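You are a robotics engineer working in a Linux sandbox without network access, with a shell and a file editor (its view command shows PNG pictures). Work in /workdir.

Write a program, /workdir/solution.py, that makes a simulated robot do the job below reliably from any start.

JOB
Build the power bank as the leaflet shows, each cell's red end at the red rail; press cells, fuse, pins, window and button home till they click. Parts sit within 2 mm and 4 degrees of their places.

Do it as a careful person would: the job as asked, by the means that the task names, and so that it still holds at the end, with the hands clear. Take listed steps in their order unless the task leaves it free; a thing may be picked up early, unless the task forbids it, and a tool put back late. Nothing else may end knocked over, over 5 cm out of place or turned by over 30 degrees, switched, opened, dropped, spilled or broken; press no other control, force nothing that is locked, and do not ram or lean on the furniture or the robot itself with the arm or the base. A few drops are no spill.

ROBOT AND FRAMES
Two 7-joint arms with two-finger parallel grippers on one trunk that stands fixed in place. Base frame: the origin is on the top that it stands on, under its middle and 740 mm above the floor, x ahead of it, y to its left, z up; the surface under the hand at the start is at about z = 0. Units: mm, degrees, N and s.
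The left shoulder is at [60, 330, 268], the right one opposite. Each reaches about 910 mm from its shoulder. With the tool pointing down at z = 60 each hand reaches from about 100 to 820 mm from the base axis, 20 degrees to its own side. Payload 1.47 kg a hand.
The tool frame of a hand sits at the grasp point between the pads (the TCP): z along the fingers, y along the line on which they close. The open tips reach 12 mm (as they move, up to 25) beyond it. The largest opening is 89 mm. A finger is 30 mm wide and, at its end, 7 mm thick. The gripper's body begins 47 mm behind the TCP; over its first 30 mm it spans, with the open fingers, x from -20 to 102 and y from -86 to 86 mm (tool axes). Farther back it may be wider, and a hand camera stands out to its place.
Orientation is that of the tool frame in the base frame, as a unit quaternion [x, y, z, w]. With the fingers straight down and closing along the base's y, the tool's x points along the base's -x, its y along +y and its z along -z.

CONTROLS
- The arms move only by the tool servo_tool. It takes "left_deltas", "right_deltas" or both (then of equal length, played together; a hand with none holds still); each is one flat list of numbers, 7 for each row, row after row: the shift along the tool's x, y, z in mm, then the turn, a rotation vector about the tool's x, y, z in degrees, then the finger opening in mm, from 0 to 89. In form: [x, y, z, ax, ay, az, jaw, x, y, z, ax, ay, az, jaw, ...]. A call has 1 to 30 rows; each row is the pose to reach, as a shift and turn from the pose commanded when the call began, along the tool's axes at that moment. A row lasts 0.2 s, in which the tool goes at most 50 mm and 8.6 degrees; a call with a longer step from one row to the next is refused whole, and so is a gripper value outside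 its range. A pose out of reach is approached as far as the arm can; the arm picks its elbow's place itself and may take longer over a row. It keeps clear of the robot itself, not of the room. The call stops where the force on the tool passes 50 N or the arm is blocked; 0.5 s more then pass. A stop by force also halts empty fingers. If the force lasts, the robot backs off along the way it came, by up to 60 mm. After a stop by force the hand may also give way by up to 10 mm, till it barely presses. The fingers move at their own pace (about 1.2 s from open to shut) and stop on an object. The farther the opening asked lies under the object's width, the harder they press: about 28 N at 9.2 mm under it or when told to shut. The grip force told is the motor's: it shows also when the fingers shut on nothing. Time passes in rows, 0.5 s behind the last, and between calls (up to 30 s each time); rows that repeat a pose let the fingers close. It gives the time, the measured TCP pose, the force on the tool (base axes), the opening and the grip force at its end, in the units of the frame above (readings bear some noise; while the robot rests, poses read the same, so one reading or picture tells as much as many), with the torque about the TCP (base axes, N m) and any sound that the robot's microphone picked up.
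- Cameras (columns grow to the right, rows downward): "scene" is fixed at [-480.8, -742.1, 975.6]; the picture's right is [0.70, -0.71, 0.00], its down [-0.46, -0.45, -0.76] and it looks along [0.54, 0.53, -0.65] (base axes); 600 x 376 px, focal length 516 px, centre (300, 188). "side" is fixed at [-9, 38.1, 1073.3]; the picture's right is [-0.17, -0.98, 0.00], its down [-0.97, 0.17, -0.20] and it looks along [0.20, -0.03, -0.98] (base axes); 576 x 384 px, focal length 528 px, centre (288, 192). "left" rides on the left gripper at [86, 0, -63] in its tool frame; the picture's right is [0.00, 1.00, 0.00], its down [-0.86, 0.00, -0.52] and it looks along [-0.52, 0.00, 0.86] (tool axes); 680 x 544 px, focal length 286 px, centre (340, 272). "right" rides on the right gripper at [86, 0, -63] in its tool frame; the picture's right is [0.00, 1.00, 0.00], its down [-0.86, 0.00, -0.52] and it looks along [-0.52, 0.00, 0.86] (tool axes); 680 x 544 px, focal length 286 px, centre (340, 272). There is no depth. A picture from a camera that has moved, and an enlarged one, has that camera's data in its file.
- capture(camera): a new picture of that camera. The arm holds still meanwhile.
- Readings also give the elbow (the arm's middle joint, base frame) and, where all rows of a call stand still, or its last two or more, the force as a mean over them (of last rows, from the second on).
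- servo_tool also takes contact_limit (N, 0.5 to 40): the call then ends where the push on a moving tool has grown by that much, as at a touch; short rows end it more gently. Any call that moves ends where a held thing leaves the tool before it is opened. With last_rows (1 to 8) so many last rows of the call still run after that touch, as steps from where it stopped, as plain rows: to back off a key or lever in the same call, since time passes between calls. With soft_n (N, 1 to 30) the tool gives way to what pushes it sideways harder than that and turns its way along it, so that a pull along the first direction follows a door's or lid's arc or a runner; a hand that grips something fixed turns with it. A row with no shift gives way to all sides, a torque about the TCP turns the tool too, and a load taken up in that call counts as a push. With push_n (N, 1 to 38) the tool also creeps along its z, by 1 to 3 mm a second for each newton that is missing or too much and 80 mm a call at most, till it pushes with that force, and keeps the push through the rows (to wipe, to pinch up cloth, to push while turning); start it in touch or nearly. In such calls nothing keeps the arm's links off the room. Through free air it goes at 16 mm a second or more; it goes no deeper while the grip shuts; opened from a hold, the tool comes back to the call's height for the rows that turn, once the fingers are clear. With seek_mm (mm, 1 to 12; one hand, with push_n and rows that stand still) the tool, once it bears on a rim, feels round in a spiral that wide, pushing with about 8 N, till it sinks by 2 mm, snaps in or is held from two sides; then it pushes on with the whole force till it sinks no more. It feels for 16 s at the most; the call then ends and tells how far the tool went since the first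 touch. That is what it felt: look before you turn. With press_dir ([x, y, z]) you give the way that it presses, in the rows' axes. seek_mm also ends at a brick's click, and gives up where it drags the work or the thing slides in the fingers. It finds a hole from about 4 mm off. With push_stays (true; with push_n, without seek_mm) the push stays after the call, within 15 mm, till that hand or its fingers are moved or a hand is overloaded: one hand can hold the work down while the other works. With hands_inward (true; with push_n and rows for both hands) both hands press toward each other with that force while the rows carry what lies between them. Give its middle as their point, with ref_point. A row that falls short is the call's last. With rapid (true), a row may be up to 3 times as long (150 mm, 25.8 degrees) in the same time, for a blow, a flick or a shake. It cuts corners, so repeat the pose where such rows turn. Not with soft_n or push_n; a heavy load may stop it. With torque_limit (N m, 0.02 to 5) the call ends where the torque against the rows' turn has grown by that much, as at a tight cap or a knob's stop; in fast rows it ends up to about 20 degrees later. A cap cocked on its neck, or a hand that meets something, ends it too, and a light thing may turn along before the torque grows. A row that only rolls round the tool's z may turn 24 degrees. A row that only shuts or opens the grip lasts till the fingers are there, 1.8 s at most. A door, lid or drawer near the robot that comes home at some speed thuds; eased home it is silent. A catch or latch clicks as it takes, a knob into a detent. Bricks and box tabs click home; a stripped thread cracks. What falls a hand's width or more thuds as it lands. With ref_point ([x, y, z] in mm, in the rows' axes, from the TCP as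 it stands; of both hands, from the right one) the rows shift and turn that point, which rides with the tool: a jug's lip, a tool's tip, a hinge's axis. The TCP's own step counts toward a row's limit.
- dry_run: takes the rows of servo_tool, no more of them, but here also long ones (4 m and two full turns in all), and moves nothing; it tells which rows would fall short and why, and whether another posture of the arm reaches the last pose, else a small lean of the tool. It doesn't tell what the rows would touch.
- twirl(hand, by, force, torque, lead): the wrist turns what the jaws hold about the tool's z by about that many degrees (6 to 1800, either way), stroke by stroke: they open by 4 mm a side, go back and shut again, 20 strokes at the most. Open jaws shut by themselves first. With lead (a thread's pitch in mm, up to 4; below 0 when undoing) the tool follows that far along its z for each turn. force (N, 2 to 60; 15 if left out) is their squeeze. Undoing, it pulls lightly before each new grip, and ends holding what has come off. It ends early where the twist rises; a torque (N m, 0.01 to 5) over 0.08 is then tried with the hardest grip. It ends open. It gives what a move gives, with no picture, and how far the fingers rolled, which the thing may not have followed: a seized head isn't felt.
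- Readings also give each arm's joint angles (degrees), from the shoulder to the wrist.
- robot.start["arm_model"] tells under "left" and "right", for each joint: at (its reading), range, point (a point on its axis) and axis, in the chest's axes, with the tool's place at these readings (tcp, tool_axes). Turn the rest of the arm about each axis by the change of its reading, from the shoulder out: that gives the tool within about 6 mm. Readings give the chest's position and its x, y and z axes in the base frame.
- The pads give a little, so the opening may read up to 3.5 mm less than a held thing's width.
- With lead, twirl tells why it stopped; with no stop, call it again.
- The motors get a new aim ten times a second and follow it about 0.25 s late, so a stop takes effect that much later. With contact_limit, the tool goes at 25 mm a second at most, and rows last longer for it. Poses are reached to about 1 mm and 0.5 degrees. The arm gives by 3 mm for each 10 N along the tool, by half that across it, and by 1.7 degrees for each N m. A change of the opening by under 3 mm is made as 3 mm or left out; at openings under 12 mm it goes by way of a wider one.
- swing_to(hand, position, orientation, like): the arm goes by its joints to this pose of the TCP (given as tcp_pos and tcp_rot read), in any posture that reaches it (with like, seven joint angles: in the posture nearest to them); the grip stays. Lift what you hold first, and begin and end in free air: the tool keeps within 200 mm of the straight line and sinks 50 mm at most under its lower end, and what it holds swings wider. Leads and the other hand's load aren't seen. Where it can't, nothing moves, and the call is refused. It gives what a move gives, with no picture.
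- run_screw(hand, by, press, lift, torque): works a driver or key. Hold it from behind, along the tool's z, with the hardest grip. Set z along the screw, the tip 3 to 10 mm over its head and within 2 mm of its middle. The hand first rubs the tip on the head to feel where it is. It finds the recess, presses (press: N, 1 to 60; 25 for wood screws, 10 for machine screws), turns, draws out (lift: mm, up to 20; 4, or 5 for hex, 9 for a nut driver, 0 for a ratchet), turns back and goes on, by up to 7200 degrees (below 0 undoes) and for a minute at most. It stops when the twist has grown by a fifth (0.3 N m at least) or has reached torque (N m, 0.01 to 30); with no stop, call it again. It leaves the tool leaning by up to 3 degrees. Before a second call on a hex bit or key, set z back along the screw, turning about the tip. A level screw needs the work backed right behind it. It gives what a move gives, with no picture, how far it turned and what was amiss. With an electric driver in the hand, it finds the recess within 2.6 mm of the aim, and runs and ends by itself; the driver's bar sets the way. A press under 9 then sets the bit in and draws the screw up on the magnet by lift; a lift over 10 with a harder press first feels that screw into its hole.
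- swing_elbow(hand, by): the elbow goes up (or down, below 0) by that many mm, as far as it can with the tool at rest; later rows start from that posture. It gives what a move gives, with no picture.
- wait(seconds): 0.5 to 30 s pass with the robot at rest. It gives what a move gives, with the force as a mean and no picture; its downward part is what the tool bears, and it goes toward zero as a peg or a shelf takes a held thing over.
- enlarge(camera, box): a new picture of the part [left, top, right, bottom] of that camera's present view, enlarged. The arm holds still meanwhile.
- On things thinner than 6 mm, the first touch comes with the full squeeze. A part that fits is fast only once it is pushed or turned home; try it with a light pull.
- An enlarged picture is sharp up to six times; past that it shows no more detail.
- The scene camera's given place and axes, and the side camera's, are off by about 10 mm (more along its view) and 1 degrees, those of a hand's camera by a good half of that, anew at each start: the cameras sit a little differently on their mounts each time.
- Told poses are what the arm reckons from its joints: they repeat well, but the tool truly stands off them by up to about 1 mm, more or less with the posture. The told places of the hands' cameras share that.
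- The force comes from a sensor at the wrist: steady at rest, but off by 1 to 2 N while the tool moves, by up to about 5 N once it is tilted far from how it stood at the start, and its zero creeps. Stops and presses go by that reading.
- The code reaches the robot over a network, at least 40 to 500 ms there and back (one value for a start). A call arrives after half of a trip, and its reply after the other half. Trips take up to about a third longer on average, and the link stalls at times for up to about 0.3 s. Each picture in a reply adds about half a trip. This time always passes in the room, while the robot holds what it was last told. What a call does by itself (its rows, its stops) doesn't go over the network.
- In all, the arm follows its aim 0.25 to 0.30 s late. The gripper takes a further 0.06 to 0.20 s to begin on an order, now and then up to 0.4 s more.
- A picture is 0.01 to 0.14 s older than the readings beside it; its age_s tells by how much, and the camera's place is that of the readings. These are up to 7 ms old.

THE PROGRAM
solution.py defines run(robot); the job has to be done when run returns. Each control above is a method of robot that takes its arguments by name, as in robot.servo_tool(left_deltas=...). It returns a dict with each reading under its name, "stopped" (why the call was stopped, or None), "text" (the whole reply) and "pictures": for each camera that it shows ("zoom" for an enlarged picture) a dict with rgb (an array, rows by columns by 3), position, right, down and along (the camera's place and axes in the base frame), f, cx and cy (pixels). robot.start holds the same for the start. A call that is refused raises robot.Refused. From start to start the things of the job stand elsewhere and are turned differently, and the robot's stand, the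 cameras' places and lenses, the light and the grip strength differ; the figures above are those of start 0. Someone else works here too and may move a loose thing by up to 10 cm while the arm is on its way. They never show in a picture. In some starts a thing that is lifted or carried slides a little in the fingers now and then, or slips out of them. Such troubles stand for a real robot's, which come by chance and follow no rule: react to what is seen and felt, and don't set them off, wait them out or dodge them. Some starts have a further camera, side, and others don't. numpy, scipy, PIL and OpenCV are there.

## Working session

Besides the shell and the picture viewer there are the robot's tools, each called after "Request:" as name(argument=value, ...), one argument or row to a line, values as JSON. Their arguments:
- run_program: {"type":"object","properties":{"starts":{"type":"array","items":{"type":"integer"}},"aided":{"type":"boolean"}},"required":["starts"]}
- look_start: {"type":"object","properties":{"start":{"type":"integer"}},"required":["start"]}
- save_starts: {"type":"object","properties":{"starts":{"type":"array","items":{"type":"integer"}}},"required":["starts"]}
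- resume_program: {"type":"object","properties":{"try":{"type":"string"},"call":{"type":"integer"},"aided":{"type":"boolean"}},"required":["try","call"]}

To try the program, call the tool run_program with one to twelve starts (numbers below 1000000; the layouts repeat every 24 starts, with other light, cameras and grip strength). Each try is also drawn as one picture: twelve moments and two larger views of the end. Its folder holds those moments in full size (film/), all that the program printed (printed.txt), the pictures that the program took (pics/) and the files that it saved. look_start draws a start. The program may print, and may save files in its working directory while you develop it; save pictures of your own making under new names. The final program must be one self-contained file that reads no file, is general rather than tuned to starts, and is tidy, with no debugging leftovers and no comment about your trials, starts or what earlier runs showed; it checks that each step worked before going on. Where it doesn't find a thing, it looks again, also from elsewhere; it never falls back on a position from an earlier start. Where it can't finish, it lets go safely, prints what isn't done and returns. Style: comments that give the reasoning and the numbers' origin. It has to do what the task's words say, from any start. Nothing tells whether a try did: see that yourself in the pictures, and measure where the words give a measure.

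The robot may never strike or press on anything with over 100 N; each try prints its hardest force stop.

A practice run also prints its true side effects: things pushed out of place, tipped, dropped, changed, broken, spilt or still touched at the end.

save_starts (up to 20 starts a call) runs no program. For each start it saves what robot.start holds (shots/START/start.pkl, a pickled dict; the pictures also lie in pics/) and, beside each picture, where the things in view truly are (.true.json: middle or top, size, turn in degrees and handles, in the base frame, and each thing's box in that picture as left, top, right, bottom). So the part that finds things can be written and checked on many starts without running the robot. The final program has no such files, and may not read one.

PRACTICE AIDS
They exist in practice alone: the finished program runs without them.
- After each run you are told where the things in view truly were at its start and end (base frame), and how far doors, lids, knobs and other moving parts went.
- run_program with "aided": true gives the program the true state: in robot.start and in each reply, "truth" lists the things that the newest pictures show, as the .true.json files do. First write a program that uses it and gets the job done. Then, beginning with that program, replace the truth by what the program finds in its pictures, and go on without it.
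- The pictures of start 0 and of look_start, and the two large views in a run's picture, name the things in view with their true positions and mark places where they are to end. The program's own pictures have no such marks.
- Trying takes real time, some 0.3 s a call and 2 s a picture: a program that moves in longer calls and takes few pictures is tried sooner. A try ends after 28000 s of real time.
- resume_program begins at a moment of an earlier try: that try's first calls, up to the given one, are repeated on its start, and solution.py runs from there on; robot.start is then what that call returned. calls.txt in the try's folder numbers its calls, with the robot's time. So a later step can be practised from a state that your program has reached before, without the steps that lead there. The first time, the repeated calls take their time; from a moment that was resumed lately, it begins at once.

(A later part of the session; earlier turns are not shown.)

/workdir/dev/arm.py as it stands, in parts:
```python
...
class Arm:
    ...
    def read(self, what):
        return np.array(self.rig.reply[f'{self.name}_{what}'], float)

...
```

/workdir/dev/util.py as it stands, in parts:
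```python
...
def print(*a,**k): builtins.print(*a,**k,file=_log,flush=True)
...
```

Request:
run_program(
  starts=[27,30,37,42,47],
  aided=true,
)

```text
start 27: the program ran to its end; ended at 3259 s after 2264 calls; force stops 0; side effects: none; picture: runs/031_start27/film.png
truly, at the start (base frame, mm): power bank case middle [192.0, -67.0, 13.0], turned -105.0 degrees; socket board middle [238.0, 256.0, 12.0], turned 39.0 degrees; torch module middle [178.0, 352.0, 8.0], turned 17.0 degrees; cell pad middle [228.0, -312.0, 14.0], turned -90.0 degrees; cell pad middle [183.0, -312.0, 14.0], turned -90.0 degrees; power bank lid middle [310.0, -312.0, 18.0], turned -90.0 degrees; flat fuse middle [291.0, -34.0, 3.0], turned -92.0 degrees; round cell middle [387.0, 363.0, 9.0], turned -37.0 degrees; round cell middle [275.0, 398.0, 9.0], turned 4.0 degrees; round cell middle [313.0, 203.0, 14.0], turned -90.0 degrees; round cell middle [313.0, 167.0, 14.0], turned -90.0 degrees; round cell middle [313.0, 131.0, 14.0], turned 90.0 degrees; round cell middle [313.0, 95.0, 14.0], turned -90.0 degrees; corner pin middle [227.0, 318.0, 7.0], turned 89.0 degrees; corner pin middle [359.0, 245.0, 11.0], turned 173.0 degrees; corner pin middle [150.0, 297.0, 11.0], turned -52.0 degrees
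truly, at the end (base frame, mm): power bank case middle [190.0, -64.0, 13.0], turned -106.0 degrees; socket board middle [155.0, -125.0, 11.0], turned -106.0 degrees; torch module middle [196.0, -136.0, 11.0], turned -106.0 degrees; cell pad middle [176.0, -45.0, 24.0], turned 74.0 degrees; cell pad middle [214.0, -54.0, 24.0], turned 74.0 degrees; power bank lid middle [190.0, -64.0, 26.0], turned -106.0 degrees; flat fuse middle [179.0, -132.0, 14.0], turned -105.0 degrees; round cell middle [210.0, 5.0, 12.0], turned -106.0 degrees; round cell middle [204.0, -17.0, 13.0], turned -106.0 degrees; round cell middle [198.0, -38.0, 13.0], turned -106.0 degrees; round cell middle [192.0, -59.0, 13.0], turned -106.0 degrees; round cell middle [186.0, -81.0, 12.0], turned -106.0 degrees; round cell middle [180.0, -102.0, 12.0], turned -106.0 degrees; corner pin middle [191.0, -165.0, 17.0], turned -135.0 degrees; corner pin middle [137.0, -149.0, 16.0], turned -93.0 degrees; corner pin middle [190.0, 36.0, 16.0], turned 16.0 degrees

start 30: the program ran to its end; ended at 3020 s after 1824 calls; force stops 0; side effects: none; picture: runs/031_start30/film.png
truly, at the start (base frame, mm): power bank case middle [179.0, -65.0, 13.0], turned 91.0 degrees; socket board middle [234.0, 407.0, 8.0], turned -142.0 degrees; torch module middle [384.0, 318.0, 9.0], turned -103.0 degrees; cell pad middle [228.0, -312.0, 14.0], turned -90.0 degrees; cell pad middle [183.0, -312.0, 14.0], turned -90.0 degrees; power bank lid middle [310.0, -312.0, 18.0], turned -90.0 degrees; flat fuse middle [266.0, 157.0, 7.0], turned -73.0 degrees; round cell middle [313.0, 275.0, 14.0], turned -90.0 degrees; round cell middle [308.0, 381.0, 9.0], turned -38.0 degrees; round cell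 middle [313.0, 203.0, 14.0], turned -90.0 degrees; round cell middle [313.0, 167.0, 14.0], turned -90.0 degrees; round cell middle [401.0, 144.0, 9.0], turned -171.0 degrees; round cell middle [313.0, 95.0, 14.0], turned -90.0 degrees; corner pin middle [142.0, 379.0, 7.0], turned 118.0 degrees; corner pin middle [203.0, 204.0, 11.0], turned 20.0 degrees; corner pin middle [160.0, 229.0, 11.0], turned -42.0 degrees
truly, at the end (base frame, mm): power bank case middle [218.0, -65.0, 13.0], turned 91.0 degrees; socket board middle [233.0, 3.0, 11.0], turned 91.0 degrees; torch module middle [191.0, 2.0, 11.0], turned 91.0 degrees; cell pad middle [238.0, -81.0, 25.0], turned 91.0 degrees; cell pad middle [199.0, -82.0, 25.0], turned 91.0 degrees; power bank lid middle [218.0, -65.0, 26.0], turned 91.0 degrees; flat fuse middle [208.0, 2.0, 14.0], turned -90.0 degrees; round cell middle [218.0, -70.0, 13.0], turned 91.0 degrees; round cell middle [219.0, -115.0, 12.0], turned 92.0 degrees; round cell middle [217.0, -48.0, 12.0], turned 92.0 degrees; round cell middle [218.0, -93.0, 13.0], turned 91.0 degrees; round cell middle [220.0, -137.0, 12.0], turned 92.0 degrees; round cell middle [217.0, -26.0, 13.0], turned 91.0 degrees; corner pin middle [142.0, 379.0, 7.0], turned 118.0 degrees; corner pin middle [243.0, 32.0, 16.0], turned 102.0 degrees; corner pin middle [192.0, -162.0, 16.0], turned -77.0 degrees
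solution.py:1397: RuntimeWarning: invalid value encountered in arccos
  print('inspect', part.name, round(merit, 2), place, apply(T, part.middle), 'tilt', np.degrees(np.arccos(T[2, 2])).round())  #DEV
not self.fetch(part):
           ~~~~~~~~~~^^^^^^
  File "solution.py", line 2188, in fetch
    raise NoWay(f'no hand can bring the {part.name} home')
<run_path>.NoWay: no hand can bring the pin home

start 37: the program ran to its end; ended at 1366 s after 996 calls; force stops 0; side effects: none; picture: runs/031_start37/film.png
truly, at the start (base frame, mm): power bank case middle [213.0, -70.0, 13.0], turned -90.0 degrees; socket board middle [312.0, 279.0, 12.0], turned 71.0 degrees; torch module middle [182.0, 375.0, 8.0], turned 78.0 degrees; cell pad middle [229.0, -308.0, 14.0], turned -88.0 degrees; cell pad middle [184.0, -310.0, 14.0], turned -88.0 degrees; power bank lid middle [311.0, -305.0, 18.0], turned -88.0 degrees; flat fuse middle [214.0, 160.0, 7.0], turned 160.0 degrees; round cell middle [385.0, 359.0, 9.0], turned -14.0 degrees; round cell middle [313.0, 239.0, 14.0], turned 90.0 degrees; round cell middle [313.0, 203.0, 14.0], turned -90.0 degrees; round cell middle [313.0, 167.0, 14.0], turned -90.0 degrees; round cell middle [313.0, 131.0, 14.0], turned 90.0 degrees; round cell middle [313.0, 95.0, 14.0], turned -90.0 degrees; corner pin middle [130.0, 257.0, 7.0], turned -148.0 degrees; corner pin middle [285.0, 341.0, 7.0], turned -63.0 degrees; corner pin middle [262.0, 160.0, 11.0], turned -31.0 degrees
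truly, at the end (base frame, mm): power bank case middle [213.0, -65.0, 13.0], turned -90.0 degrees; socket board middle [196.0, -132.0, 11.0], turned -90.0 degrees; torch module middle [238.0, -133.0, 11.0], turned -91.0 degrees; cell pad middle [193.0, -46.0, 24.0], turned 90.0 degrees; cell pad middle [201.0, -320.0, 10.0], turned -89.0 degrees; power bank lid middle [311.0, -305.0, 18.0], turned -88.0 degrees; flat fuse middle [221.0, -133.0, 14.0], turned -90.0 degrees; round cell middle [213.0, 7.0, 13.0], turned -90.0 degrees; round cell middle [213.0, -104.0, 12.0], turned -90.0 degrees; round cell middle [213.0, -15.0, 12.0], turned -90.0 degrees; round cell middle [213.0, -59.0, 13.0], turned -90.0 degrees; round cell middle [213.0, -37.0, 12.0], turned -90.0 degrees; round cell middle [213.0, -81.0, 12.0], turned -90.0 degrees; corner pin middle [130.0, 257.0, 7.0], turned -148.0 degrees; corner pin middle [285.0, 341.0, 7.0], turned -63.0 degrees; corner pin middle [224.0, 313.0, 10.0], turned 52.0 degrees
solution.py:1397: RuntimeWarning: invalid value encountered in arccos
  print('inspect', part.name, round(merit, 2), place, apply(T, part.middle), 'tilt', np.degrees(np.arccos(T[2, 2])).round())  #DEV
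tion.py", line 2232, in fit_next
    self.advance()
    ~~~~~~~~~~~~^^
  File "solution.py", line 2204, in advance
    raise Failed(f'no {name} is to be seen')
<run_path>.Failed: no pad is to be seen

start 42: the program ran to its end; ended at 1011 s after 633 calls; force stops 0; side effects: pb fuse is still touched; picture: runs/031_start42/film.png
truly, at the start (base frame, mm): power bank case middle [170.0, -85.0, 13.0], turned -7.0 degrees; socket board middle [236.0, 256.0, 12.0], turned -44.0 degrees; torch module middle [187.0, 347.0, 8.0], turned 105.0 degrees; cell pad middle [228.0, -312.0, 14.0], turned -90.0 degrees; cell pad middle [183.0, -312.0, 14.0], turned -90.0 degrees; power bank lid middle [310.0, -312.0, 18.0], turned -90.0 degrees; flat fuse middle [214.0, 135.0, 7.0], turned -101.0 degrees; round cell middle [313.0, 275.0, 14.0], turned -90.0 degrees; round cell middle [323.0, 344.0, 9.0], turned -34.0 degrees; round cell middle [313.0, 203.0, 14.0], turned -90.0 degrees; round cell middle [313.0, 167.0, 14.0], turned -90.0 degrees; round cell middle [313.0, 131.0, 14.0], turned 90.0 degrees; round cell middle [313.0, 95.0, 14.0], turned -90.0 degrees; corner pin middle [127.0, 169.0, 7.0], turned 50.0 degrees; corner pin middle [255.0, 347.0, 7.0], turned 105.0 degrees; corner pin middle [212.0, 275.0, 11.0], turned 91.0 degrees
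truly, at the end (base frame, mm): power bank case middle [249.0, -124.0, 13.0], turned -6.0 degrees; socket board middle [314.0, -149.0, 11.0], turned -6.0 degrees; torch module middle [319.0, -107.0, 11.0], turned -6.0 degrees; cell pad middle [228.0, -312.0, 14.0], turned -90.0 degrees; cell pad middle [183.0, -312.0, 14.0], turned -90.0 degrees; power bank lid middle [310.0, -312.0, 18.0], turned -90.0 degrees; flat fuse middle [382.0, -561.0, 224.0], turned 120.0 degrees; round cell middle [313.0, 275.0, 14.0], turned -90.0 degrees; round cell middle [323.0, 344.0, 9.0], turned -34.0 degrees; round cell middle [313.0, 203.0, 14.0], turned -90.0 degrees; round cell middle [313.0, 167.0, 14.0], turned -90.0 degrees; round cell middle [313.0, 131.0, 14.0], turned 90.0 degrees; round cell middle [313.0, 95.0, 14.0], turned -90.0 degrees; corner pin middle [127.0, 169.0, 7.0], turned 50.0 degrees; corner pin middle [255.0, 347.0, 7.0], turned 105.0 degrees; corner pin middle [212.0, 275.0, 11.0], turned 91.0 degrees
 self.proceed(part)
    ~~~~~~~~~~~~^^^^^^
  File "solution.py", line 2160, in proceed
    raise Failed(f'there is no way on with the {part.name}')
<run_path>.Failed: there is no way on with the fuse

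start 47: the program ran to its end; ended at 2314 s after 1499 calls; force stops 0; side effects: none; picture: runs/031_start47/film.png
truly, at the start (base frame, mm): power bank case middle [189.0, -89.0, 13.0], turned 31.0 degrees; socket board middle [264.0, 366.0, 8.0], turned 107.0 degrees; torch module middle [209.0, 351.0, 8.0], turned -152.0 degrees; cell pad middle [228.0, -312.0, 14.0], turned -90.0 degrees; cell pad middle [183.0, -312.0, 14.0], turned -90.0 degrees; power bank lid middle [310.0, -312.0, 18.0], turned -90.0 degrees; flat fuse middle [201.0, 48.0, 3.0], turned -11.0 degrees; round cell middle [213.0, 258.0, 13.0], turned 103.0 degrees; round cell middle [313.0, 239.0, 14.0], turned 90.0 degrees; round cell middle [313.0, 203.0, 14.0], turned -90.0 degrees; round cell middle [313.0, 167.0, 14.0], turned -90.0 degrees; round cell middle [313.0, 131.0, 14.0], turned 90.0 degrees; round cell middle [313.0, 95.0, 14.0], turned -90.0 degrees; corner pin middle [135.0, 258.0, 9.0], turned -174.0 degrees; corner pin middle [385.0, 230.0, 7.0], turned -24.0 degrees; corner pin middle [390.0, 167.0, 7.0], turned 37.0 degrees
truly, at the end (base frame, mm): power bank case middle [184.0, -88.0, 13.0], turned 31.0 degrees; socket board middle [251.0, -67.0, 11.0], turned 31.0 degrees; torch module middle [229.0, -32.0, 11.0], turned 31.0 degrees; cell pad middle [180.0, -114.0, 25.0], turned -149.0 degrees; cell pad middle [159.0, -79.0, 25.0], turned -149.0 degrees; power bank lid middle [184.0, -88.0, 26.0], turned 31.0 degrees; flat fuse middle [238.0, -46.0, 14.0], turned -149.0 degrees; round cell middle [141.0, -113.0, 12.0], turned 31.0 degrees; round cell middle [198.0, -79.0, 13.0], turned 31.0 degrees; round cell middle [122.0, -125.0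, 13.0], turned 31.0 degrees; round cell middle [160.0, -102.0, 13.0], turned 31.0 degrees; round cell middle [179.0, -91.0, 13.0], turned 31.0 degrees; round cell middle [217.0, -68.0, 12.0], turned 31.0 degrees; corner pin middle [135.0, 258.0, 9.0], turned -173.0 degrees; corner pin middle [281.0, -62.0, 16.0], turned -136.0 degrees; corner pin middle [252.0, -14.0, 16.0], turned -138.0 degrees
not self.fetch(part):
           ~~~~~~~~~~^^^^^^
  File "solution.py", line 2188, in fetch
    raise NoWay(f'no hand can bring the {part.name} home')
<run_path>.NoWay: no hand can bring the pin home
```

```bash
cd /workdir; W=700 python3 dev/sm.py 031
```

```text
# 031_start27 
0 boa c74: i78 R19 (2:4N z2.1) o5.6 (2:4N z1.8) o5.3 (2:0N z0.4) o3.9
1 tor c124: i84 L37 (1:0N z-0.1) o3.4
2 fus c153: i100 R60 HAND_OVER !!187 swing_to ['heard: thud'] stopped (left hand): the held thing left the tool; the commanded pose is now the measured one <FAILED the left arm was stopped: stopped (left hand): the he> i98 R57 HAND_OVER hold55/71[1,6,31]p053 (4:10N z0.5) o3.5 (7:12N z6.5) * (1:7N z2.4)
3 cel c277: i81 L18 o6.6 (6:8N z4.7) * (1:8N z3.1)
4 cel c324: i76 R63 hov61 PUT_DOWN i83 R25 o6.5 home68p072 (5:8N z5.3) * (1:7N z3.8)
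5 cel c400: i88 L22 o6.7 (6:8N z4.9) * (1:8N z3.4)
6 cel c448: i93 L18 o7.1 (6:8N z5.6) * (1:7N z4.1)
7 cel c488: i90 L16 o7.2 (6:8N z4.5) * (1:7N z2.6)
8 cel c528: i93 L15 o6.7 (7:10N z3.6) * (1:9N z1.6)
9 pad c569: i96 L30 !!would meet 590 [('left', [39.8, 43.6, 37.0, 108.2, -61.0, 12.5, 29.8], array([21.])), ('right', [43.3, -32.5, -69.6, 120.2, -22.7, 78.9, -2.4],  <FAILED the fingers met something at the pad> i99 L14 hold68/93[0,3,-2]p112 hold68/93[0,3,-2]p113 o1.5
10 pad c659: i94 L27 !!would meet 680 [('left', [24.6, 56.8, 58.3, 106.0, -82.6, 28.4, -141.4], array([20.])), ('right', [45.0, -34.8, -70.0, 119.9, -24.9, 80.1, 24.5] <FAILED the fingers met something at the pad> i96 <gone pad [ 202.11 -323.8    13.11]> i94 L30 !!would meet 773 [('left', [32.2, 49.9, 47.5, 105.3, -72.6, 20.2, -145.2], array([17.])), ('right', [44.5, -34.6, -69.7, 120.2, -24.7, 79.7, -13.7 <FAILED the fingers met something at the pad> i95 R54 <FAILED no hand can get at the pad> i93 i57 <FAILED the pad is not where it was> i62 i99 L36 !!would meet 974 [('left', [30.2, 67.0, 66.7, 89.1, -71.3, 55.1, -157.1], array([17.])), ('right', [43.3, -32.4, -69.6, 120.1, -22.8, 79.0, -0.
11 lid c1148: home71p190 i83 L9 (1:1N z0.6) o-0.4
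12 pin c1180: i96 <gone pin [149.99 284.37  10.91]> i100 R71 PUT_DOWN i101 R40 HAND_OVER hold79/89[2,-2,-1]p214 hold81/88[3,-3,-2]p215 (5:12N z10.4) o9.3 case48[-1,0] (9:11N z-0.0) o-1.1 (3:6N z4.3) * (1:8N z4.2)
13 pin c1336: i101 i101 R76 PUT_DOWN i101 R40 HAND_OVER hold71/84[2,-3,-1]p236 hold66/81[2,-3,0]p237 (5:12N z10.8) o9.8 hold69/82[2,-3,0]p238 (5:12N z11.1) o10.1 hold68/82[2,-3,-0]p239 (9:13N z0.5) o-0.5 (6:13N z5.6) * (1:9N z2.0)
14 pin c1490: i96 !!would meet 1505 [('left', [107.6, 73.2, -89.0, 155.7, 50.9, 105.8, 133.0], array([11.])), ('right', [42.4, -30.7, -69.4, 120.1, -21.1, 78.4, 102 !!would meet 1506 [('left', [108.0, 73.3, -88.1, 156.3, 51.9, 105.4, 133.1], array([5.])), ('right', [42.4, -30.6, -69.4, 120.1, -21.1, 78.4, 102. !!would meet 1507 [('left', [107.9, 73.0, -88.2, 156.5, 51.9, 105.4, 132.6], array([-1.])), ('right', [42.4, -30.7, -69.4, 120.1, -21.1, 78.4, 102 <FAILED the fingers did not come to rest on the pin> !!would meet 1508 [('left', [108.1, 73.0, -88.7, 156.5, 51.5, 105.6, 132.6], array([-5.])), ('right', [42.4, -30.7, -69.4, 120.1, -21.1, 78.4, 102 !!would meet 1509 [('left', [108.1, 73.0,
15 pin c1797: i96 !!would meet 1813 [('left', [113.8, 41.7, -119.3, 130.1, 12.1, 55.2, -9.4], array([22.])), ('right', [29.3, 46.8, 51.4, 110.9, -73.1, 21.9, -85.6] !!would meet 1815 [('left', [113.8, 41.7, -119.3, 130.1, 12.1, 55.2, -9.4], array([11.])), ('right', [32.1, 49.5, 48.7, 108.2, -75.4, 21.2, -84.1] <gone pin [200.52 292.44  11.5 ]> i90 <gone pin [150.11 280.96  10.81]> i98 i52 <FAILED the pin is not where it was> i99 <gone pin [147.85 285.49  11.08]> i99 L96 !!would meet 2054 [('left', [139.6, 66.4, -100.1, 169.2, 53.4, 89.4, -44.9], array([-2.])), ('right', [44.5, -34.6, -69.8, 120.1, -24.6, 79.7, -14 PUT_DOWN !!would meet 2055 [('left',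 [139.6, 66.4, -100.1, 169.2, 53.4, 89.4, 
16 win c2180: i89 L30 (6:15N z2.4) * (1:15N z1.5) o0.5
17 but c2221: i90 L12 (1:1N z0.4) o1.4 (4:8N z3.7) * (1:10N z2.7)
18 end c2258:
# 031_start30 
0 boa c81: i90 L7 i85 i81 R30 hov0 <FAILED the board is not under the hand> <gone board [234.84 407.62   7.51]> i78 R28 (1:0N z-0.1) o3.3
1 tor c175: i87 L22 hold73/80[0,-1,3]p043 hold68/75[2,-3,3]p044 (1:0N z0.1) o3.6
2 fus c203: i95 L81 PUT_DOWN i99 L57 HAND_OVER hold68/81[-3,1,-18]p056 (3:7N z0.4) o3.4 (5:10N z6.8) * (1:6N z3.2 xy2) case84[-0,-7]
3 cel c281: i82 L22 o6.8 (7:10N z4.3) * (1:8N z2.3)
4 cel c332: i79 L24 o7.1 (7:9N z3.8) * (1:8N z2.4)
5 cel c379: i92 L18 o6.9 (6:9N z4.2) * (1:7N z3.0)
6 cel c421: i87 L20 o7.1 (6:8N z4.5) * (1:8N z3.5)
7 cel c461: i89 L17 hold74/82[-1,1,27]p092 o6.9 (7:10N z4.0) * (1:8N z2.6)
8 cel c504: i80 L16 o6.9 (6:10N z4.5) * (1:8N z3.1)
9 pad c546: i91 L27 !!would meet 567 [('left', [117.7, 44.3, -42.6, 105.9, 81.7, 27.8, 109.8], array([21.])), ('right', [43.4, -32.2, -69.7, 120.0, -22.5, 79.0, 10.6] <FAILED the fingers met something at the pad> i95 L13 o1.6
10 pad c619: i94 L27 !!would meet 641 [('left', [35.0, 46.7, 43.2, 107.1, -67.1, 16.8, 32.4], array([21.])), ('right', [44.4, -34.2, -69.8, 120.1, -24.3, 79.6, 26.0],  <FAILED the fingers met something at the pad> i93 <gone pad [ 204.61 -321.9    14.16]> i93 L30 !!would meet 739 [('left', [120.4, 47.0, -46.8, 105.0, 84.2, 30.4, 109.8], array([17.])), ('right', [43.2, -32.3, -69.6, 120.2, -22.6, 79.0, -1.1] <FAILED the fingers met something at the pad> i93 L66 o1.2
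11 lid c809: i85 L9 (3:8N z1.2) o0.2
12 pin c848: i102 L9 hold75/85[-0,-1,-6]p154 (7:12N z4.4) o3.4 (5:10N z4.3) * (1:9N z2.6)
13 pin c893: i100 <gone pin [159.2  216.47  10.82]> i100 !!would meet 989 [('left', [112.2, 43.1, -118.5, 129.6, 14.1, 56.0, 129.6], array([25.])), ('right', [30.4, 54.6, 57.5, 95.3, -40.4, 34.1, 38.9],  !!would meet 991 [('left', [112.2, 43.1, -118.5, 129.6, 14.1, 56.0, 129.6], array([20.])), ('right', [30.4, 54.6, 57.4, 95.3, -40.4, 34.0, 38.9],  !!would meet 992 [('left', [112.2, 43.1, -118.5, 129.6, 14.1, 56.0, 129.6], array([22.])), ('right', [32.3, 56.4, 56.3, 93.6, -41.2, 33.4, 38.1],  !!would meet 993 [('left', [112.2, 43.1, -118.5, 129.6, 14.1, 56.0, 129.6], array([15.])), ('right', [32.5, 56.5, 56.3, 93.4, -41.1, 33.4, 38.1],  <FAILED the fingers did not come to rest on the pin> i9
14 pin c1123: i101 R116 <FAILED the fingers met something at the pin> i99 !!would meet 1221 [('left', [112.0, 43.5, -118.4, 129.7, 14.5, 55.9, 136.6], array([26.])), ('right', [63.4, 35.0, 15.1, 98.2, 19.7, 31.7, 0.5], a !!would meet 1223 [('left', [112.0, 43.5, -118.4, 129.7, 14.5, 55.9, 136.6], array([22.])), ('right', [63.4, 35.0, 15.1, 98.2, 19.7, 31.7, 0.5], a !!would meet 1224 [('left', [112.0, 43.5, -118.4, 129.7, 14.5, 55.9, 136.6], array([24.])), ('right', [63.7, 37.1, 15.7, 96.9, 19.8, 30.2, -0.4],  !!would meet 1225 [('left', [112.0, 43.5, -118.4, 129.7, 14.5, 55.9, 136.6], array([14.])), ('right', [63.7, 37.1, 15.7, 97.0, 19.8, 30.2, -0.3],  <FAILED the fingers did not come to re
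15 pin c1599: i101 !!would meet 1650 [('left', [112.5, 43.4, -118.8, 130.0, 14.5, 55.6, 131.4], array([26.])), ('right', [61.7, 38.7, 17.9, 95.7, 17.6, 28.7, 0.1], a !!would meet 1652 [('left', [112.5, 43.4, -118.8, 130.0, 14.5, 55.6, 131.4], array([22.])), ('right', [61.7, 38.7, 17.9, 95.7, 17.6, 28.7, 0.1], a !!would meet 1653 [('left', [112.5, 43.4, -118.8, 130.0, 14.5, 55.6, 131.4], array([24.])), ('right', [62.5, 40.9, 18.1, 94.0, 17.3, 27.9, -0.1],  !!would meet 1654 [('left', [112.5, 43.4, -118.8, 130.0, 14.5, 55.6, 131.4], array([13.])), ('right', [62.6, 41.0, 18.0, 93.9, 17.3, 27.9, 0.1], a <FAILED the fingers did not come to rest on the pin> i100 <FAILED no hand can bring the pin h
# 031_start37 
0 boa c74: i78 R20 (3:1N z-1.4) o2.1
1 tor c105: i85 R35 !!would meet 128 [('left', [114.1, 40.9, -119.5, 129.9, 11.3, 55.2, -44.1], array([17.])), ('right', [63.8, 80.5, 63.6, 34.4, -62.6, 83.6, -163.8] <FAILED the fingers met something at the torch> i79 R39 PUT_DOWN i90 L15 <FAILED the left hand missed the torch> <gone torch [358.29  -0.52   7.37]> i82 L14 (1:0N z-0.2) o3.3
2 fus c260: i88 i93 R66 HAND_OVER (5:10N z-1.0) o2.0 (6:11N z5.7) * (1:9N z2.3)
3 cel c366: i80 L17 o6.7 (6:9N z4.4) * (1:7N z2.9)
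4 cel c418: i94 L16 o6.7 (6:7N z4.8) * (1:7N z2.7)
5 cel c459: i92 L18 o7.1 home70p088 (7:8N z4.2) * (1:8N z2.8)
6 cel c501: i95 L22 o7.1 home69p095 (6:8N z4.7) * (1:7N z3.4)
7 cel c543: i95 L15 o7.2 (7:9N z4.6) * (1:8N z2.7)
8 cel c584: i91 L18 o6.8 (7:9N z3.8) * (1:8N z2.0)
9 pad c627: i96 L27 !!would meet 652 [('left', [50.4, 38.3, 25.2, 111.0, -45.8, 7.0, 22.9], array([20.])), ('right', [44.7, -34.1, -70.0, 119.9, -24.2, 79.9, -112.5], <FAILED the fingers met something at the pad> i94 L14 hold78/88[-1,3,-2]p121 o2.0
10 pad c723: i94 L27 !!would meet 746 [('left', [48.6, 38.8, 27.1, 110.5, -48.9, 8.2, 25.1], array([21.])), ('right', [45.4, -35.4, -70.1, 119.9, -25.4, 80.3, 23.6], a <FAILED the fingers met something at the pad> i94 i64 L26 !!842 servo_tool [] stopped in row 1 (left hand): the held thing left the tool; the commanded pose is now the measured one <FAILED the left hand missed the pad> i59 <FAILED the pad is not where it was> <FAILED no pad is to be seen> <FAILED no pad is to be seen> <FAILED no pad is to be seen> <FAILED no pad is to be seen> <Traceback (most recent call last):>
# 031_start42 
0 boa c74: i89 L7 i89 i77 R21 (3:2N z0.1) o3.5
1 tor c123: i81 R28 !!would meet 136 [('left', [113.6, 41.3, -119.2, 129.8, 11.8, 55.5, -21.2], array([21.])), ('right', [96.9, 46.4, -25.8, 84.4, 36.6, 43.8, -50.1], <FAILED the fingers met something at the torch> i82 L50 !!would meet 177 [('left', [17.8, -10.4, 22.0, 171.4, -25.0, 59.1, 163.9], array([14.])), ('right', [41.8, -30.5, -69.0, 120.4, -21.0, 78.2, 125.1 <FAILED the fingers met something at the torch> i84 i69 R28 !!would meet 272 [('left', [113.8, 41.4, -119.4, 130.0, 11.9, 55.2, -24.0], array([20.])), ('right', [55.7, 49.9, 27.7, 83.5, -20.3, 38.8, -19.0], <FAILED the fingers met something at the torch> i88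 R29 !!would meet 315 [('left', [112.2, 43.3, -118.5, 129.9, 14.5, 55.6,
2 fus c425: i91 R102 PUT_DOWN i91 L57 HAND_OVER hold19/69[1,-6,7]p090 <SLID the fuse has slid in the fingers> PUT_DOWN <FAILED there is no way on with the fuse> PUT_DOWN <FAILED there is no way on with the fuse> PUT_DOWN <FAILED there is no way on with the fuse> PUT_DOWN <FAILED there is no way on with the fuse> PUT_DOWN <FAILED there is no way on with the fuse> PUT_DOWN <FAILED there is no way on with the fuse> PUT_DOWN <FAILED there is no way on with the fuse> <Traceback (most recent call last):>
# 031_start47 
0 boa c74: i76 R22 (3:2N z0.2) o3.7
1 tor c103: i90 R23 (1:1N z-0.3) o3.2
2 fus c159: i100 L74 PUT_DOWN i97 R58 HAND_OVER !!221 swing_to [] stopped (left hand): the arm was blocked (forearm on something outside); the commanded pose is now the measured one <FAILED the left arm was stopped: stopped (left hand): the ar> (4:9N z-0.5) o2.5 (5:10N z5.6) * (1:7N z2.6)
3 cel c289: i86 L23 o7.0 (6:10N z5.1) * (1:7N z3.6) home71p058
4 cel c338: i88 R31 o6.8 home63p064 (6:10N z5.1) * (1:7N z2.9)
5 cel c395: i89 L21 o7.0 home64p071 (6:8N z4.9) * (1:8N z3.6) home70p072
6 cel c440: i84 L15 o6.7 home68p078 (6:8N z4.6) * (1:8N z3.6)
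7 cel c483: i87 L19 o6.5 home70p085 (6:10N z4.6) * (1:8N z3.4)
8 cel c524: i88 L16 o6.2 home62p092 (7:10N z3.8) * (1:8N z2.5) home60p093
9 pad c569: i94 L29 !!would meet 587 [('left', [119.0, 44.9, -44.0, 106.2, 82.8, 28.3, -70.6], array([21.])), ('right', [43.1, -32.4, -69.4, 120.2, -22.7, 79.0, -1.9] <FAILED the fingers met something at the pad> i99 L13 hold62/85[1,2,-2]p106 hold76/89[0,3,-2]p107 o1.8
10 pad c650: i93 L27 !!would meet 670 [('left', [120.2, 45.9, -45.6, 106.0, 84.3, 29.3, -71.0], array([20.])), ('right', [46.0, -36.6, -70.2, 119.9, -26.4, 80.6, 21.6] <FAILED the fingers met something at the pad> i94 <gone pad [ 204.21 -297.6    13.71]> i92 L29 !!would meet 762 [('left', [120.7, 47.2, -46.9, 105.7, 85.1, 30.5, 108.9], array([19.])), ('right', [43.4, -32.2, -69.6, 120.2, -22.6, 79.0, 3.7], <FAILED the fingers met something at the pad> i94 L48 hold66/80[-7,11,6]p133 hold66/78[2,7,6]p134 o1.4
11 lid c825: home62p137 i90 L9 (2:5N z0.6) o-0.4
12 pin c863: i101 L92 PUT_DOWN i101 L40 HAND_OVER hold74/90[3,-3,-1]p154 hold67/88[3,-3,0]p155 (5:14N z9.1) o8.1 hold67/89[3,-3,0]p156 (5:14N z9.2) o8.2 hold66/88[3,-4,-0]p157 case40[-0,-2] (5:15N z8.7) o7.7 hold67/88[4,-5,-1]p158 case46[-0,0] (8:12N z0.7) o-0.3 (5:14N z5.8) * (1:9N z3.3)
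13 pin c979: i95 !!would meet 994 [('left', [113.6, 41.6, -119.2, 129.8, 12.1, 55.5, -8.5], array([12.])), ('right', [81.8, 28.8, -1.7, 118.6, -60.2, 10.2, 135.2], <gone pin [106.84 209.49   8.74]> i99 R41 HAND_OVER hold75/84[3,-6,-13]p175 (5:13N z12.1) o11.1 hold72/83[2,-4,-10]p176 (12:13N z1.5) o0.5 (6:13N z5.7) * (1:10N z2.3)
14 pin c1107: i101 L77 PUT_DOWN i101 R40 HAND_OVER hold80/90[3,-3,-2]p190 (5:14N z10.7) o9.8 hold78/90[1,-2,1]p191 (5:14N z10.8) o9.9 hold78/89[1,-2,1]p192 (5:15N z8.5) o7.6 hold79/89[2,-3,-1]p193 (5:14N z11.0) o10.1 hold79/91[1,-2,1]p194 (5:14N z11.3) o10.4 hold78/90[2,-2,1]p195 (6:13N z9.1) o8.1 hold77/90[1,-1,1]p196 (7:11N z1.8) o0.8 (5:13N z5.3) * (1:9N z2.4)
15 pin c1260: i94 !!would meet 1275 [('left', [113.6, 41.3, -119.2, 129.6, 11.9, 55.8, -9.1], array([11.])), ('right', [72.9, 29.3, 7.7, 117.6, -66.4, 13.0, 137.8], <FAILED the fingers did not come to rest on the pin> i95 !!would meet 1317 [('left', [113.6, 41.3, -119.2, 129.6, 12.0, 55.7, -9.2], array([25.])), ('right', [79.8, 27.1, 0.8, 119.6, -59.7, 11.5, 134.0], !!would meet 1319 [('left', [113.6, 41.3, -119.2, 129.7, 12.0, 55.7, -9.2], array([12.])), ('right', [80.0, 28.9, 0.0, 118.4, -60.7, 10.3, 134.6], <FAILED the fingers did not come to rest on the pin> i89 <FAILED no hand can bring the pin home> i94 <FAILED no hand can bring the pin home> i95 <FAILED no hand can bring the pin home>
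```

```bash
cd /workdir; ls runs/031_start27 | grep -v '^p[0-9]' | tr '\n' ' '; sed -n '590,591p' runs/031_start27/calls.txt | cut -c1-300; grep -h -o "would meet[^;.]*" runs/029*/log.txt runs/030*/log.txt | sort | uniq -c | sort -rn | head -5; cat dev/x3.py | head -40; grep -m2 -h "would meet" runs/031_start27/log.txt | cut -c1-400; grep -h -A1 "would meet 590" runs/031_start27/log.txt | tail -1 | cut -c1-500
```

```text
calls.txt ck0.pkl ck1.pkl ck10.pkl ck11.pkl ck12.pkl ck13.pkl ck14.pkl ck15.pkl ck16.pkl ck17.pkl ck18.pkl ck2.pkl ck3.pkl ck4.pkl ck5.pkl ck6.pkl ck7.pkl ck8.pkl ck9.pkl film film.png log.txt pics printed.txt solution.py swings.pkl 590 920.8 s servo_tool
591 922.0 s servo_tool
     29 would meet the robot's body
     10 would meet the other arm
def run(robot):
    rig=Rig(robot,Hand); rng=np.random.default_rng(5); D=[]
    call=rig.call
    def logged(control,**k):
        r=call(control,**k); D.append((control,k,{a:b for a,b in r.items() if a!='pictures'})); return r
    rig.call=logged
    def err(h,tag): e=offset_of(h.T,h.aim)*(1,1,1,57.3,57.3,57.3); print('  ',tag,e,rig.reply['stopped'] or '')
    for h in rig.arms: h.park()
    for k in range(14):
        h=rig.arms[k%2]; h.other.park()
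        p=(245,143,100) if k==0 else (245,143,60) if k==2 else rng.uniform((200,-100,90),(340,100,90))
        T=pose(down(rng.uniform(-180,180)),p); hi=shift(z=50)@T
        try: h.travel([hi,T])
        except Failed as e: print(e); continue
        print(h.name,T[:3,3],h.q,D[-1][0]); err(h,'travel')
        h.line(hi@shift(z=3),jaw=20+k); err(h,'3 down')
        h.line(T@shift(z=-10),step=8,contact_limit=5); err(h,'approach')
        h.line(T,step=2.5,contact_limit=5); err(h,'10 down')
        rig.call('wait',seconds=1); err(h,'wait')
        h.line(T@shift(z=-3),step=3); err(h,'3 up')
        h.line(T,step=1,contact_limit=5); err(h,'3 down')
        h.line(T@shift(x=0.6),step=1); err(h,'0.6 x')
        h.line(T@shift(x=0.6,y=1.2),step=1); err(h,'1.2 y')
        h.line(hi); err(h,'up')
    pickle.dump(D,open('moves.pkl','wb'))
   !! would meet 590 [('left', [39.8, 43.6, 37.0, 108.2, -61.0, 12.5, 29.8], array([21.])), ('right', [43.3, -32.5, -69.6, 120.2, -22.7, 78.9, -2.4], array([32.]))] 13.0
approach [ -0.33   0.33 -12.05] #590 920.8 left [183.1, -300.5, 54.7] F [0.4, -0.4, -0.1] gap 17.7 0.1 ["left hand out of reach, approached as far as the arm can: row 6 (row 6: the arm would meet the robot's body; short by 5.0 mm and 0.0 degrees)"]
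approach [ -0.33   0.33 -12.05] #590 920.8 left [183.1, -300.5, 54.7] F [0.4, -0.4, -0.1] gap 17.7 0.1 ["left hand out of reach, approached as far as the arm can: row 6 (row 6: the arm would meet the robot's body; short by 5.0 mm and 0.0 degrees)"]
```

```bash
cd /workdir; grep -h "^truth.*pin" runs/031_start47/log.txt | head -12 | cut -c1-150; grep -h -A3 "^meet " runs/031_start47/log.txt | grep -v "^--" | sed -n '7,13p' | cut -c1-170; head -c 900 runs/030*/log.txt; cat dev/dv.py | head -30
```

```text
truth put_pin pin off [-0.59 -0.56  0.69] tilt 91 90 yaw -53.0 -60 g [ 0.3 -0.   1. ]
truth give_pin pin off [ 0.1  -0.8  -0.12] tilt 48 48 yaw 62.0 46 g [0.7 0.3 0.7]
truth set_pin pin off [ 3.47 -0.44 -3.89] tilt 0 0 yaw -137.0 -149 g [-0. -0.  1.]
truth set_pin pin off [ 3.82  0.75 -4.14] tilt 0 0 yaw -137.0 -149 g [ 0. -0.  1.]
truth set_pin pin off [ 3.03  0.23 -3.38] tilt 1 0 yaw -137.0 -149 g [ 0. -0.  1.]
truth set_pin pin off [ 3.68 -0.21 -4.33] tilt 1 0 yaw -137.0 -149 g [0. 0. 1.]
truth set_pin pin off [ 2.65  0.33 -4.14] tilt 1 0 yaw -137.0 -149 g [0. 0. 1.]
truth give_pin pin off [174.99 -13.91  80.66] tilt 2 48 yaw -137.0 -71 g [ 0.7 -0.3  0.7]
truth set_pin pin off [192.64  -0.68  59.24] tilt 2 0 yaw -137.0 -150 g [0. 0. 1.]
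truth set_pin pin off [193.55   1.65  16.3 ] tilt 2 0 yaw -137.0 -149 g [ 0. -0.  1.]
truth set_pin pin off [193.11  -0.38  17.89] tilt 1 0 yaw -137.0 -150 g [-0.  0.  1.]
truth put_pin pin off [-0.1   0.37 -0.14] tilt 89 90 yaw 175.0 -45 g [ 0. -0.  1.]
meet 0.66 [ 1.6   4.26 -0.77 -0.46 -0.59  0.83]
meet 0.62 [ 2.09  5.04 -0.45 -0.68 -0.22  0.66]
meet part 0.89 [-0.31 -0.73  0.16 -0.17  0.19  0.13]
approach [ 0.32  0.1  -0.12] #911 1445.4 right [324.5, -22.5, 202.3] F [0.1, -0.5, -0.3] gap 19.5 0.1 ['stops so far: 1']
closed #912 1446.7 right [325.1, -21.8, 202.6] F [0.3, -0.7, -0.3] gap 13.3 27.9 ['stops so far: 1']
given #914 1449.5 right [325.0, -21.7, 202.6] F [0.0, -0.6, -0.4] gap 13.3 28.0 ['stops so far: 1']
meet 0.59 [-0.7  -4.58 -1.96  0.1  -0.25 -0.57]
right -40 camout45 0 r 76 5.0 t the robot's body [8.5]
right -40 camout45 20 r 76 5.0 t the robot's body [9.6]
right -40 camout25 0 r 82 5.0 t the robot's body [9.9]
right -40 camout25 20 r 82 5.0 t the robot's body [10.9]
right -40 camin45 0 r 76 4.0 t the robot's body [2.3]
right -40 camin45 20 r 76 4.0 t the robot's body [2.3]
right -40 roll30 0 r 90 3.0 t the robot's body [15.6]
right -40 roll30 20 r 90 3.0 t the robot's body [7.2]
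right -40 roll45 0 r 74 3.0 t the robot's body [3.6]
right -40 roll45 20 r 74 3.0 t the robot's body [-3.2]
right -40 roll-30 0 r 88 5.0 t the robot's body [13.6]
right -40 roll-30 20 r 88 5.0 t the robot's body [5.2]
NOWAY right 0 0 [246.97 330.    96.97] [226.97 330.    31.97]
skip camout45 there is no way for the right arm
SWING REFUSED right [40.2, 10.3, 11.8, 107.4, 39.0, 76.1, 58.1] [115.9, 49.2, -48.4, 92.6, 121.7, 41.3, 52.1] [115.2, 40.0, -120.0, import sys,glob,pickle
sys.path.insert(0,'/workdir/dev')
from shapes import *
np.set_printoptions(precision=2,suppress=True,linewidth=200)
def load(f): return pickle.load(open(f,'rb'))
MOUNT=pose(np.column_stack([EY,turn(EY,-31.14)@-EX,turn(EY,-31.14)@EZ]),(86.2,0,-62.7))
def told(p): return pose(Rotation.from_matrix(np.array([p['right'],p['down'],p['along']]).T).as_matrix(),p['position'])
def tool(p):
    T=told(p)@inv(MOUNT); T[:3,3]=p['T'][:3,3]; return T
def overlay(pic,things,scale=1,col=(255,0,255),spacing=0.7):
    im=cv2.resize(pic.rgb,None,fx=scale,fy=scale,interpolation=cv2.INTER_CUBIC) if scale!=1 else pic.rgb.copy()
    for i,(solids,T) in enumerate(things):
        w,px,n,k=visible_outline(pic,solids,T,spacing,[t for j,t in enumerate(things) if j!=i])
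        for u in (px+0.5)*scale-0.5:
            im[int(round(u[1])),int(round(u[0]))]=col
    return im
def show(ims,cols=3,f='/tmp/a.png'):
    h=max(i.shape[0] for i in ims); w=max(i.shape[1] for i in ims)
    rows=-(-len(ims)//cols); W=np.zeros((rows*h,cols*w,3),np.uint8)
    for k,i in enumerate(ims): W[k//cols*h:k//cols*h+i.shape[0],k%cols*w:k%cols*w+i.shape[1]]=i
    cv2.imwrite(f,W[...,::-1])
def rect(pic,T,z,xr,yr,s=3,grid=20):
    x,y=np.meshgrid(np.arange(xr[0],xr[1],1/s),np.arange(yr[1],yr[0],-1/s))
    im=(255*sample(pic.rgb,pic.project(apply(T,np.dstack([x,y,0*x+z]))))).astype(np.uint8)
    for g in range(int(np.ceil(xr[0]/grid))*grid,int(xr[1]),grid):
        u=int((g-xr[0])*s); im[::4,u]=(255,255,0); cv2.putText(im,str(g),(u+2,12),0,.4,(255,0,255),1)
    for g in range(int(np.ceil(yr[0]/grid))*grid+grid,int(yr[1]),grid):
        v=int((yr[1]-g)*s); im[v,::4]=(255,255,0); cv2.putText(im,str(g),(2,v-2),0,.4,(255,0,255),1)
    return im
def lp(f,mount=None):
```

```bash
cd /workdir; cat > dev/hs.py <<'EOF'
import sys,re,glob,numpy as np
np.set_printoptions(precision=1,suppress=True)
rows=[]
for run in [d for a in sys.argv[1:] for d in sorted(glob.glob(f'/workdir/runs/{a}*'))]:
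    L=re.sub(r'np.float64\(([^)]*)\)',r'\1',open(run+'/log.txt').read()).splitlines()
    for a,b in zip(L,L[1:]):
        if a.startswith('truth') and b.startswith('hold') and 'off' in a:
            v=[np.array(x.split(),float) for x in re.findall(r'\[([^\]]*)\]',a+b)]; w=b.split(); m=float(w[2]); o=float(w[w.index('or')+1])
            if np.abs(v[0]).max()<15: rows.append((w[1],o-m,m,o,v[0][[0,2]],v[2],v[3],run[-2:]+w[-1],a.split()[1][:3]))
for name in dict.fromkeys(r[0] for r in rows):
    R=[r for r in rows if r[0]==name]; e1=np.array([np.linalg.norm(r[4]-r[5][:2]) for r in R]); e2=np.array([np.linalg.norm(r[4]-r[6][:2]) for r in R])
    print(name,len(R),'tracked err',np.percentile(e1,[50,90,100]),'alt err',np.percentile(e2,[50,90,100]))
    for r,a,b in zip(R,e1,e2):
        if r[1]>0.07 or a>2.5: print('   ',r[7],r[8],f'{r[2]:.2f} {r[3]:.2f} truth',r[4],'trk',r[5],'alt',r[6],f'err {a:.1f} {b:.1f}')
EOF
python3 dev/hs.py 031 | awk '!(/47p1[59]/ && n++>3)'
```

```text
board 12 tracked err [0.6 1.2 1.5] alt err [0.7 1.1 1.2]
torch 11 tracked err [0.6 1.4 1.6] alt err [2.5 5.1 7.7]
    30p043 set 0.73 0.80 truth [-1.7  0.6] trk [-0.4 -0.1  1. ] alt [ 0.4 -1.   2.7] err 1.4 2.6
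fuse 18 tracked err [1.3 2.1 3.6] alt err [ 3.8  8.4 12. ]
    27p053 set 0.55 0.71 truth [-0.4 -1.2] trk [ 0.1  0.1 -0.1] alt [ 0.7  5.7 30.7] err 1.4 6.9
    30p056 set 0.68 0.81 truth [ 2.  -0.4] trk [-0.1 -0.1 -0. ] alt [ -3.2   1.3 -17.9] err 2.1 5.4
    42p090 set 0.19 0.69 truth [-0.9 -3.6] trk [-0.1 -0.1  0.1] alt [ 1.2 -5.6  6.8] err 3.6 2.9
cell 49 tracked err [0.7 1.7 2.6] alt err [0.8 1.4 1.6]
    27p098 set 0.72 0.76 truth [-1.5  3. ] trk [0.9 1.9 0.1] alt [  0.    2.8 -26.4] err 2.6 1.5
    30p092 set 0.74 0.82 truth [-0.8 -0.1] trk [ 0.1 -0.1  0.1] alt [-0.6  0.6 26.9] err 0.9 0.8
pad 14 tracked err [1.  1.7 2.2] alt err [ 3.3 11.2 13.2]
    27p112 set 0.68 0.93 truth [-0.7 -0. ] trk [ 0.2  0.2 -0.2] alt [ 0.1  3.1 -2.4] err 1.0 3.3
    27p113 set 0.68 0.93 truth [-0.8 -0.5] trk [-0.   0.1  0. ] alt [ 0.   2.6 -1.9] err 0.9 3.2
    37p121 set 0.78 0.88 truth [-1.8  1.2] trk [ 0.3  0.5 -0.3] alt [-1.2  3.4 -1.7] err 2.2 2.3
    47p106 set 0.62 0.85 truth [ 0.  -0.1] trk [ 0.1  0.  -0.3] alt [ 0.7  1.6 -1.9] err 0.1 1.8
    47p107 set 0.76 0.89 truth [-0.4 -1.1] trk [ 0.3  0.6 -0.8] alt [ 0.   2.8 -2.3] err 1.8 3.9
    47p133 set 0.66 0.80 truth [-0.1 -0.8] trk [-0.3  0.  -0.4] alt [-6.5 10.7  5.8] err 0.8 13.2
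    47p134 set 0.66 0.78 truth [ 0.4 -0.9] trk [0.  0.1 0.1] alt [2.2 7.4 6.2] err 1.1 8.5
lid 6 tracked err [0.8 1.1 1.1] alt err [0.8 1.1 1.1]
pin 47 tracked err [3.4 5.8 6.7] alt err [ 1.7  6.9 14.2]
    27p214 set 0.79 0.89 truth [ 1.8 -2.5] trk [-0.2 -0.5  0.2] alt [ 1.7 -2.4 -0.8] err 2.8 0.1
    27p215 set 0.81 0.88 truth [ 1.3 -2.6] trk [ 0.1 -0.2  0.3] alt [ 2.7 -2.7 -1.6] err 2.7 1.5
    27p236 set 0.71 0.84 truth [ 4.4 -3.8] trk [-0.2 -0.3 -0.1] alt [ 2.2 -3.5 -1.1] err 5.8 2.2
    27p237 set 0.66 0.81 truth [ 4.3 -4. ] trk [ 0.1 -0.   0.1] alt [ 2.5 -3.3  0. ] err 5.8 1.9
    27p238 set 0.69 0.82 truth [ 4.2 -4.5] trk [ 0.1 -0.1  0. ] alt [ 2.3 -3.2  0. ] err 6.1 2.2
    27p239 set 0.68 0.82 truth [ 4.5 -3.5] trk [ 0.  -0.1 -0. ] alt [ 2.3 -3.2 -0.1] err 5.6 2.3
    27p323 giv 0.55 0.63 truth [0.4 0.3] trk [-0. -0.  0.] alt [-9.7  3.  18.2] err 0.6 10.4
    27p326 set 0.74 0.89 truth [ 4.5 -3.8] trk [-0.1 -0.3  0.5] alt [ 1.2 -1.7  1.9] err 5.8 3.9
    27p327 set 0.72 0.88 truth [ 3.8 -3.6] trk [0.1 0.  0.4] alt [ 3.4 -3.1  0.7] err 5.1 0.6
    27p328 set 0.69 0.85 truth [ 3.7 -4.4] trk [ 0.1 -0.   0.2] alt [ 4.2 -3.9 -0.9] err 5.7 0.7
    27p329 set 0.67 0.83 truth [ 4.5 -4.5] trk [ 0.  -0.1  0. ] alt [ 2.4 -2.5  0.5] err 6.3 2.9
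    27p330 set 0.66 0.84 truth [ 4.8 -3.6] trk [ 0.  -0.   0.1] alt [ 2.4 -2.4  0.6] err 5.9 2.7
    27p331 set 0.68 0.85 truth [ 4.2 -5.3] trk [ 0.  -0.   0.1] alt [ 3.  -2.9 -0.1] err 6.7 2.7
    27p332 set 0.68 0.85 truth [ 3.9 -3.5] trk [ 0.  -0.   0.1] alt [ 3.6 -3.5 -0.9] err 5.2 0.2
    30p180 set 0.80 0.89 truth [ 0.8 -2.7] trk [-0.5 -0.8  0.3] alt [ 0.6 -1.9  1.1] err 2.3 0.8
    30p181 set 0.77 0.88 truth [ 2.9 -1.8] trk [0.3 0.  0.3] alt [ 2.6 -2.3  0.5] err 3.1 0.6
    30p182 set 0.78 0.88 truth [ 2.6 -2. ] trk [ 0.1 -0.2  0.2] alt [ 3.1 -3.1 -1.5] err 3.1 1.2
    30p244 set 0.67 0.84 truth [ 2.9 -3.9] trk [-0.4 -0.4 -0.1] alt [ 1.7 -3.   0.3] err 4.9 1.5
    30p245 set 0.66 0.87 truth [ 3.2 -3.7] trk [ 0.  -0.  -0.2] alt [ 2.2 -2.6 -0. ] err 4.8 1.5
    30p246 set 0.68 0.88 truth [ 3.8 -3.9] trk [ 0.1 -0.  -0.1] alt [ 2.2 -2.6  0.2] err 5.3 2.0
    47p154 set 0.74 0.90 truth [ 3.5 -3.9] trk [0.2 0.1 0.1] alt [ 3.5 -3.5 -0.7] err 5.2 0.4
    47p155 set 0.67 0.88 truth [ 3.8 -4.1] trk [0.1 0.1 0.2] alt [ 3.  -3.3  0.2] err 5.6 1.2
    47p156 set 0.67 0.89 truth [ 3.  -3.4] trk [ 0.  -0.   0.1] alt [ 2.9 -3.4  0. ] err 4.5 0.1
    47p157 set 0.66 0.88 truth [ 3.7 -4.3] trk [ 0.  -0.   0.1] alt [ 3.4 -3.8 -0.1] err 5.6 0.6
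    47p189 set 0.87 0.91 truth [ 2.5 -3.2] trk [-0.1 -0.3 -0.1] alt [ 2.2 -3.2 -2.5] err 3.9 0.3
```

```bash
cd /workdir; sed -n 30,51p dev/dv.py; ls runs/031_start47/*give_pin*.png | head -4; grep -h "^meet [01]" runs/031*/log.txt | cut -c1-60 | awk 'NR%2==0' | head -30
```

```text
def lp(f,mount=None):
    f=f[:-4]; d=load(f+'.pkl'); d['rgb']=cv2.imread(f+'.png')[...,::-1].copy(); d['T']=d['tool']
    pic=Picture(d,d['tool']@(d['mount'] if mount is None else mount),[(fingers(round(d['gap'],1)),d['tool']),(fingers(round(d['ogap'],1)),d['oT'])]); pic.tool=d['tool']; pic.d=d; pic.name=f.split('/')[-1]; return pic

import json
def truth(n):
    seen={}
    for f in glob.glob(f'/workdir/shots/{n%24}/pics/*.true.json'):
        for t in json.load(open(f))['things']: seen[(t['name'],tuple(t['centre']))]=t
    return list(seen.values())
def mosaic(pics,z=5,xr=(90,450),yr=(-440,470),s=1.5):
    y,x=np.meshgrid(np.arange(yr[1],yr[0],-1/s),np.arange(xr[1],xr[0],-1/s)); P=np.dstack([x,y,0*x+z]); best=np.zeros(x.shape); im=np.zeros(x.shape+(3,),np.uint8)
    for p in pics:
        px=p.project(P); w=p.inside(px)*sample(uncovered(p,()),px)*unit(p.eye-P)[...,2]; m=w>best; im[m]=255*sample(p.rgb,px)[m]; best=np.maximum(best,w)
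    return im

def crop(p,P,r=22,n=150,things=()):
    u=p.project(np.array(P,float)); h=r*p.scale(P); g=np.linspace(-h,h,n); px=np.dstack(np.meshgrid(u[0]+g,u[1]+g)); im=(255*sample(p.rgb,px)).astype(np.uint8)
    for so,T in things:
        for v in (visible_outline(p,so,T,0.8)[1]-u+h)*(n-1)/(2*h):
            if 0<=v[0]<n-1 and 0<=v[1]<n-1: im[int(round(v[1])),int(round(v[0]))]=(255,0,255)
    return im
runs/031_start47/p151_l_give_pin.png
runs/031_start47/p152_r_give_pin.png
runs/031_start47/p153_r_give_pin.png
runs/031_start47/p171_r_give_pin.png
meet 0.72 [ 0.87 -0.62 -0.74  0.18  0.43 -1.33]
meet 0.67 [ 1.66 -1.46 -0.91  0.44  0.64 -1.37]
meet 0.62 [-1.19 -1.13 -3.2  -0.08 -1.44 -0.07]
meet 0.54 [ 0.54 -5.82 -0.54  0.44 -0.3  -0.88]
meet 0.51 [-0.17  6.41 -1.6  -0.42 -0.23  1.16]
meet 0.53 [-0.57  6.2  -1.28 -0.48 -0.35  0.61]
meet 0.73 [-1.54  0.89 -0.45 -0.23 -0.55 -0.95]
meet 0.7 [-1.22  0.53 -4.64 -0.02  1.32  0.19]
meet 0.71 [-1.69 -0.58 -5.48 -0.48 -0.06 -0.01]
meet 0.64 [ 0.16 -1.25 -0.99  0.09  0.72 -1.27]
meet 0.52 [ 0.74  3.08 -3.    0.38  0.65  0.63]
meet 0.7 [ 0.36 -1.47 -1.81 -0.53  0.91 -0.85]
meet 0.62 [ 2.09  5.04 -0.45 -0.68 -0.22  0.66]
meet 0.58 [-0.64 -4.73 -1.3   0.28 -0.37 -0.7 ]
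meet 0.71 [-2.01 -1.59 -4.73 -0.23 -1.02  0.24]
```

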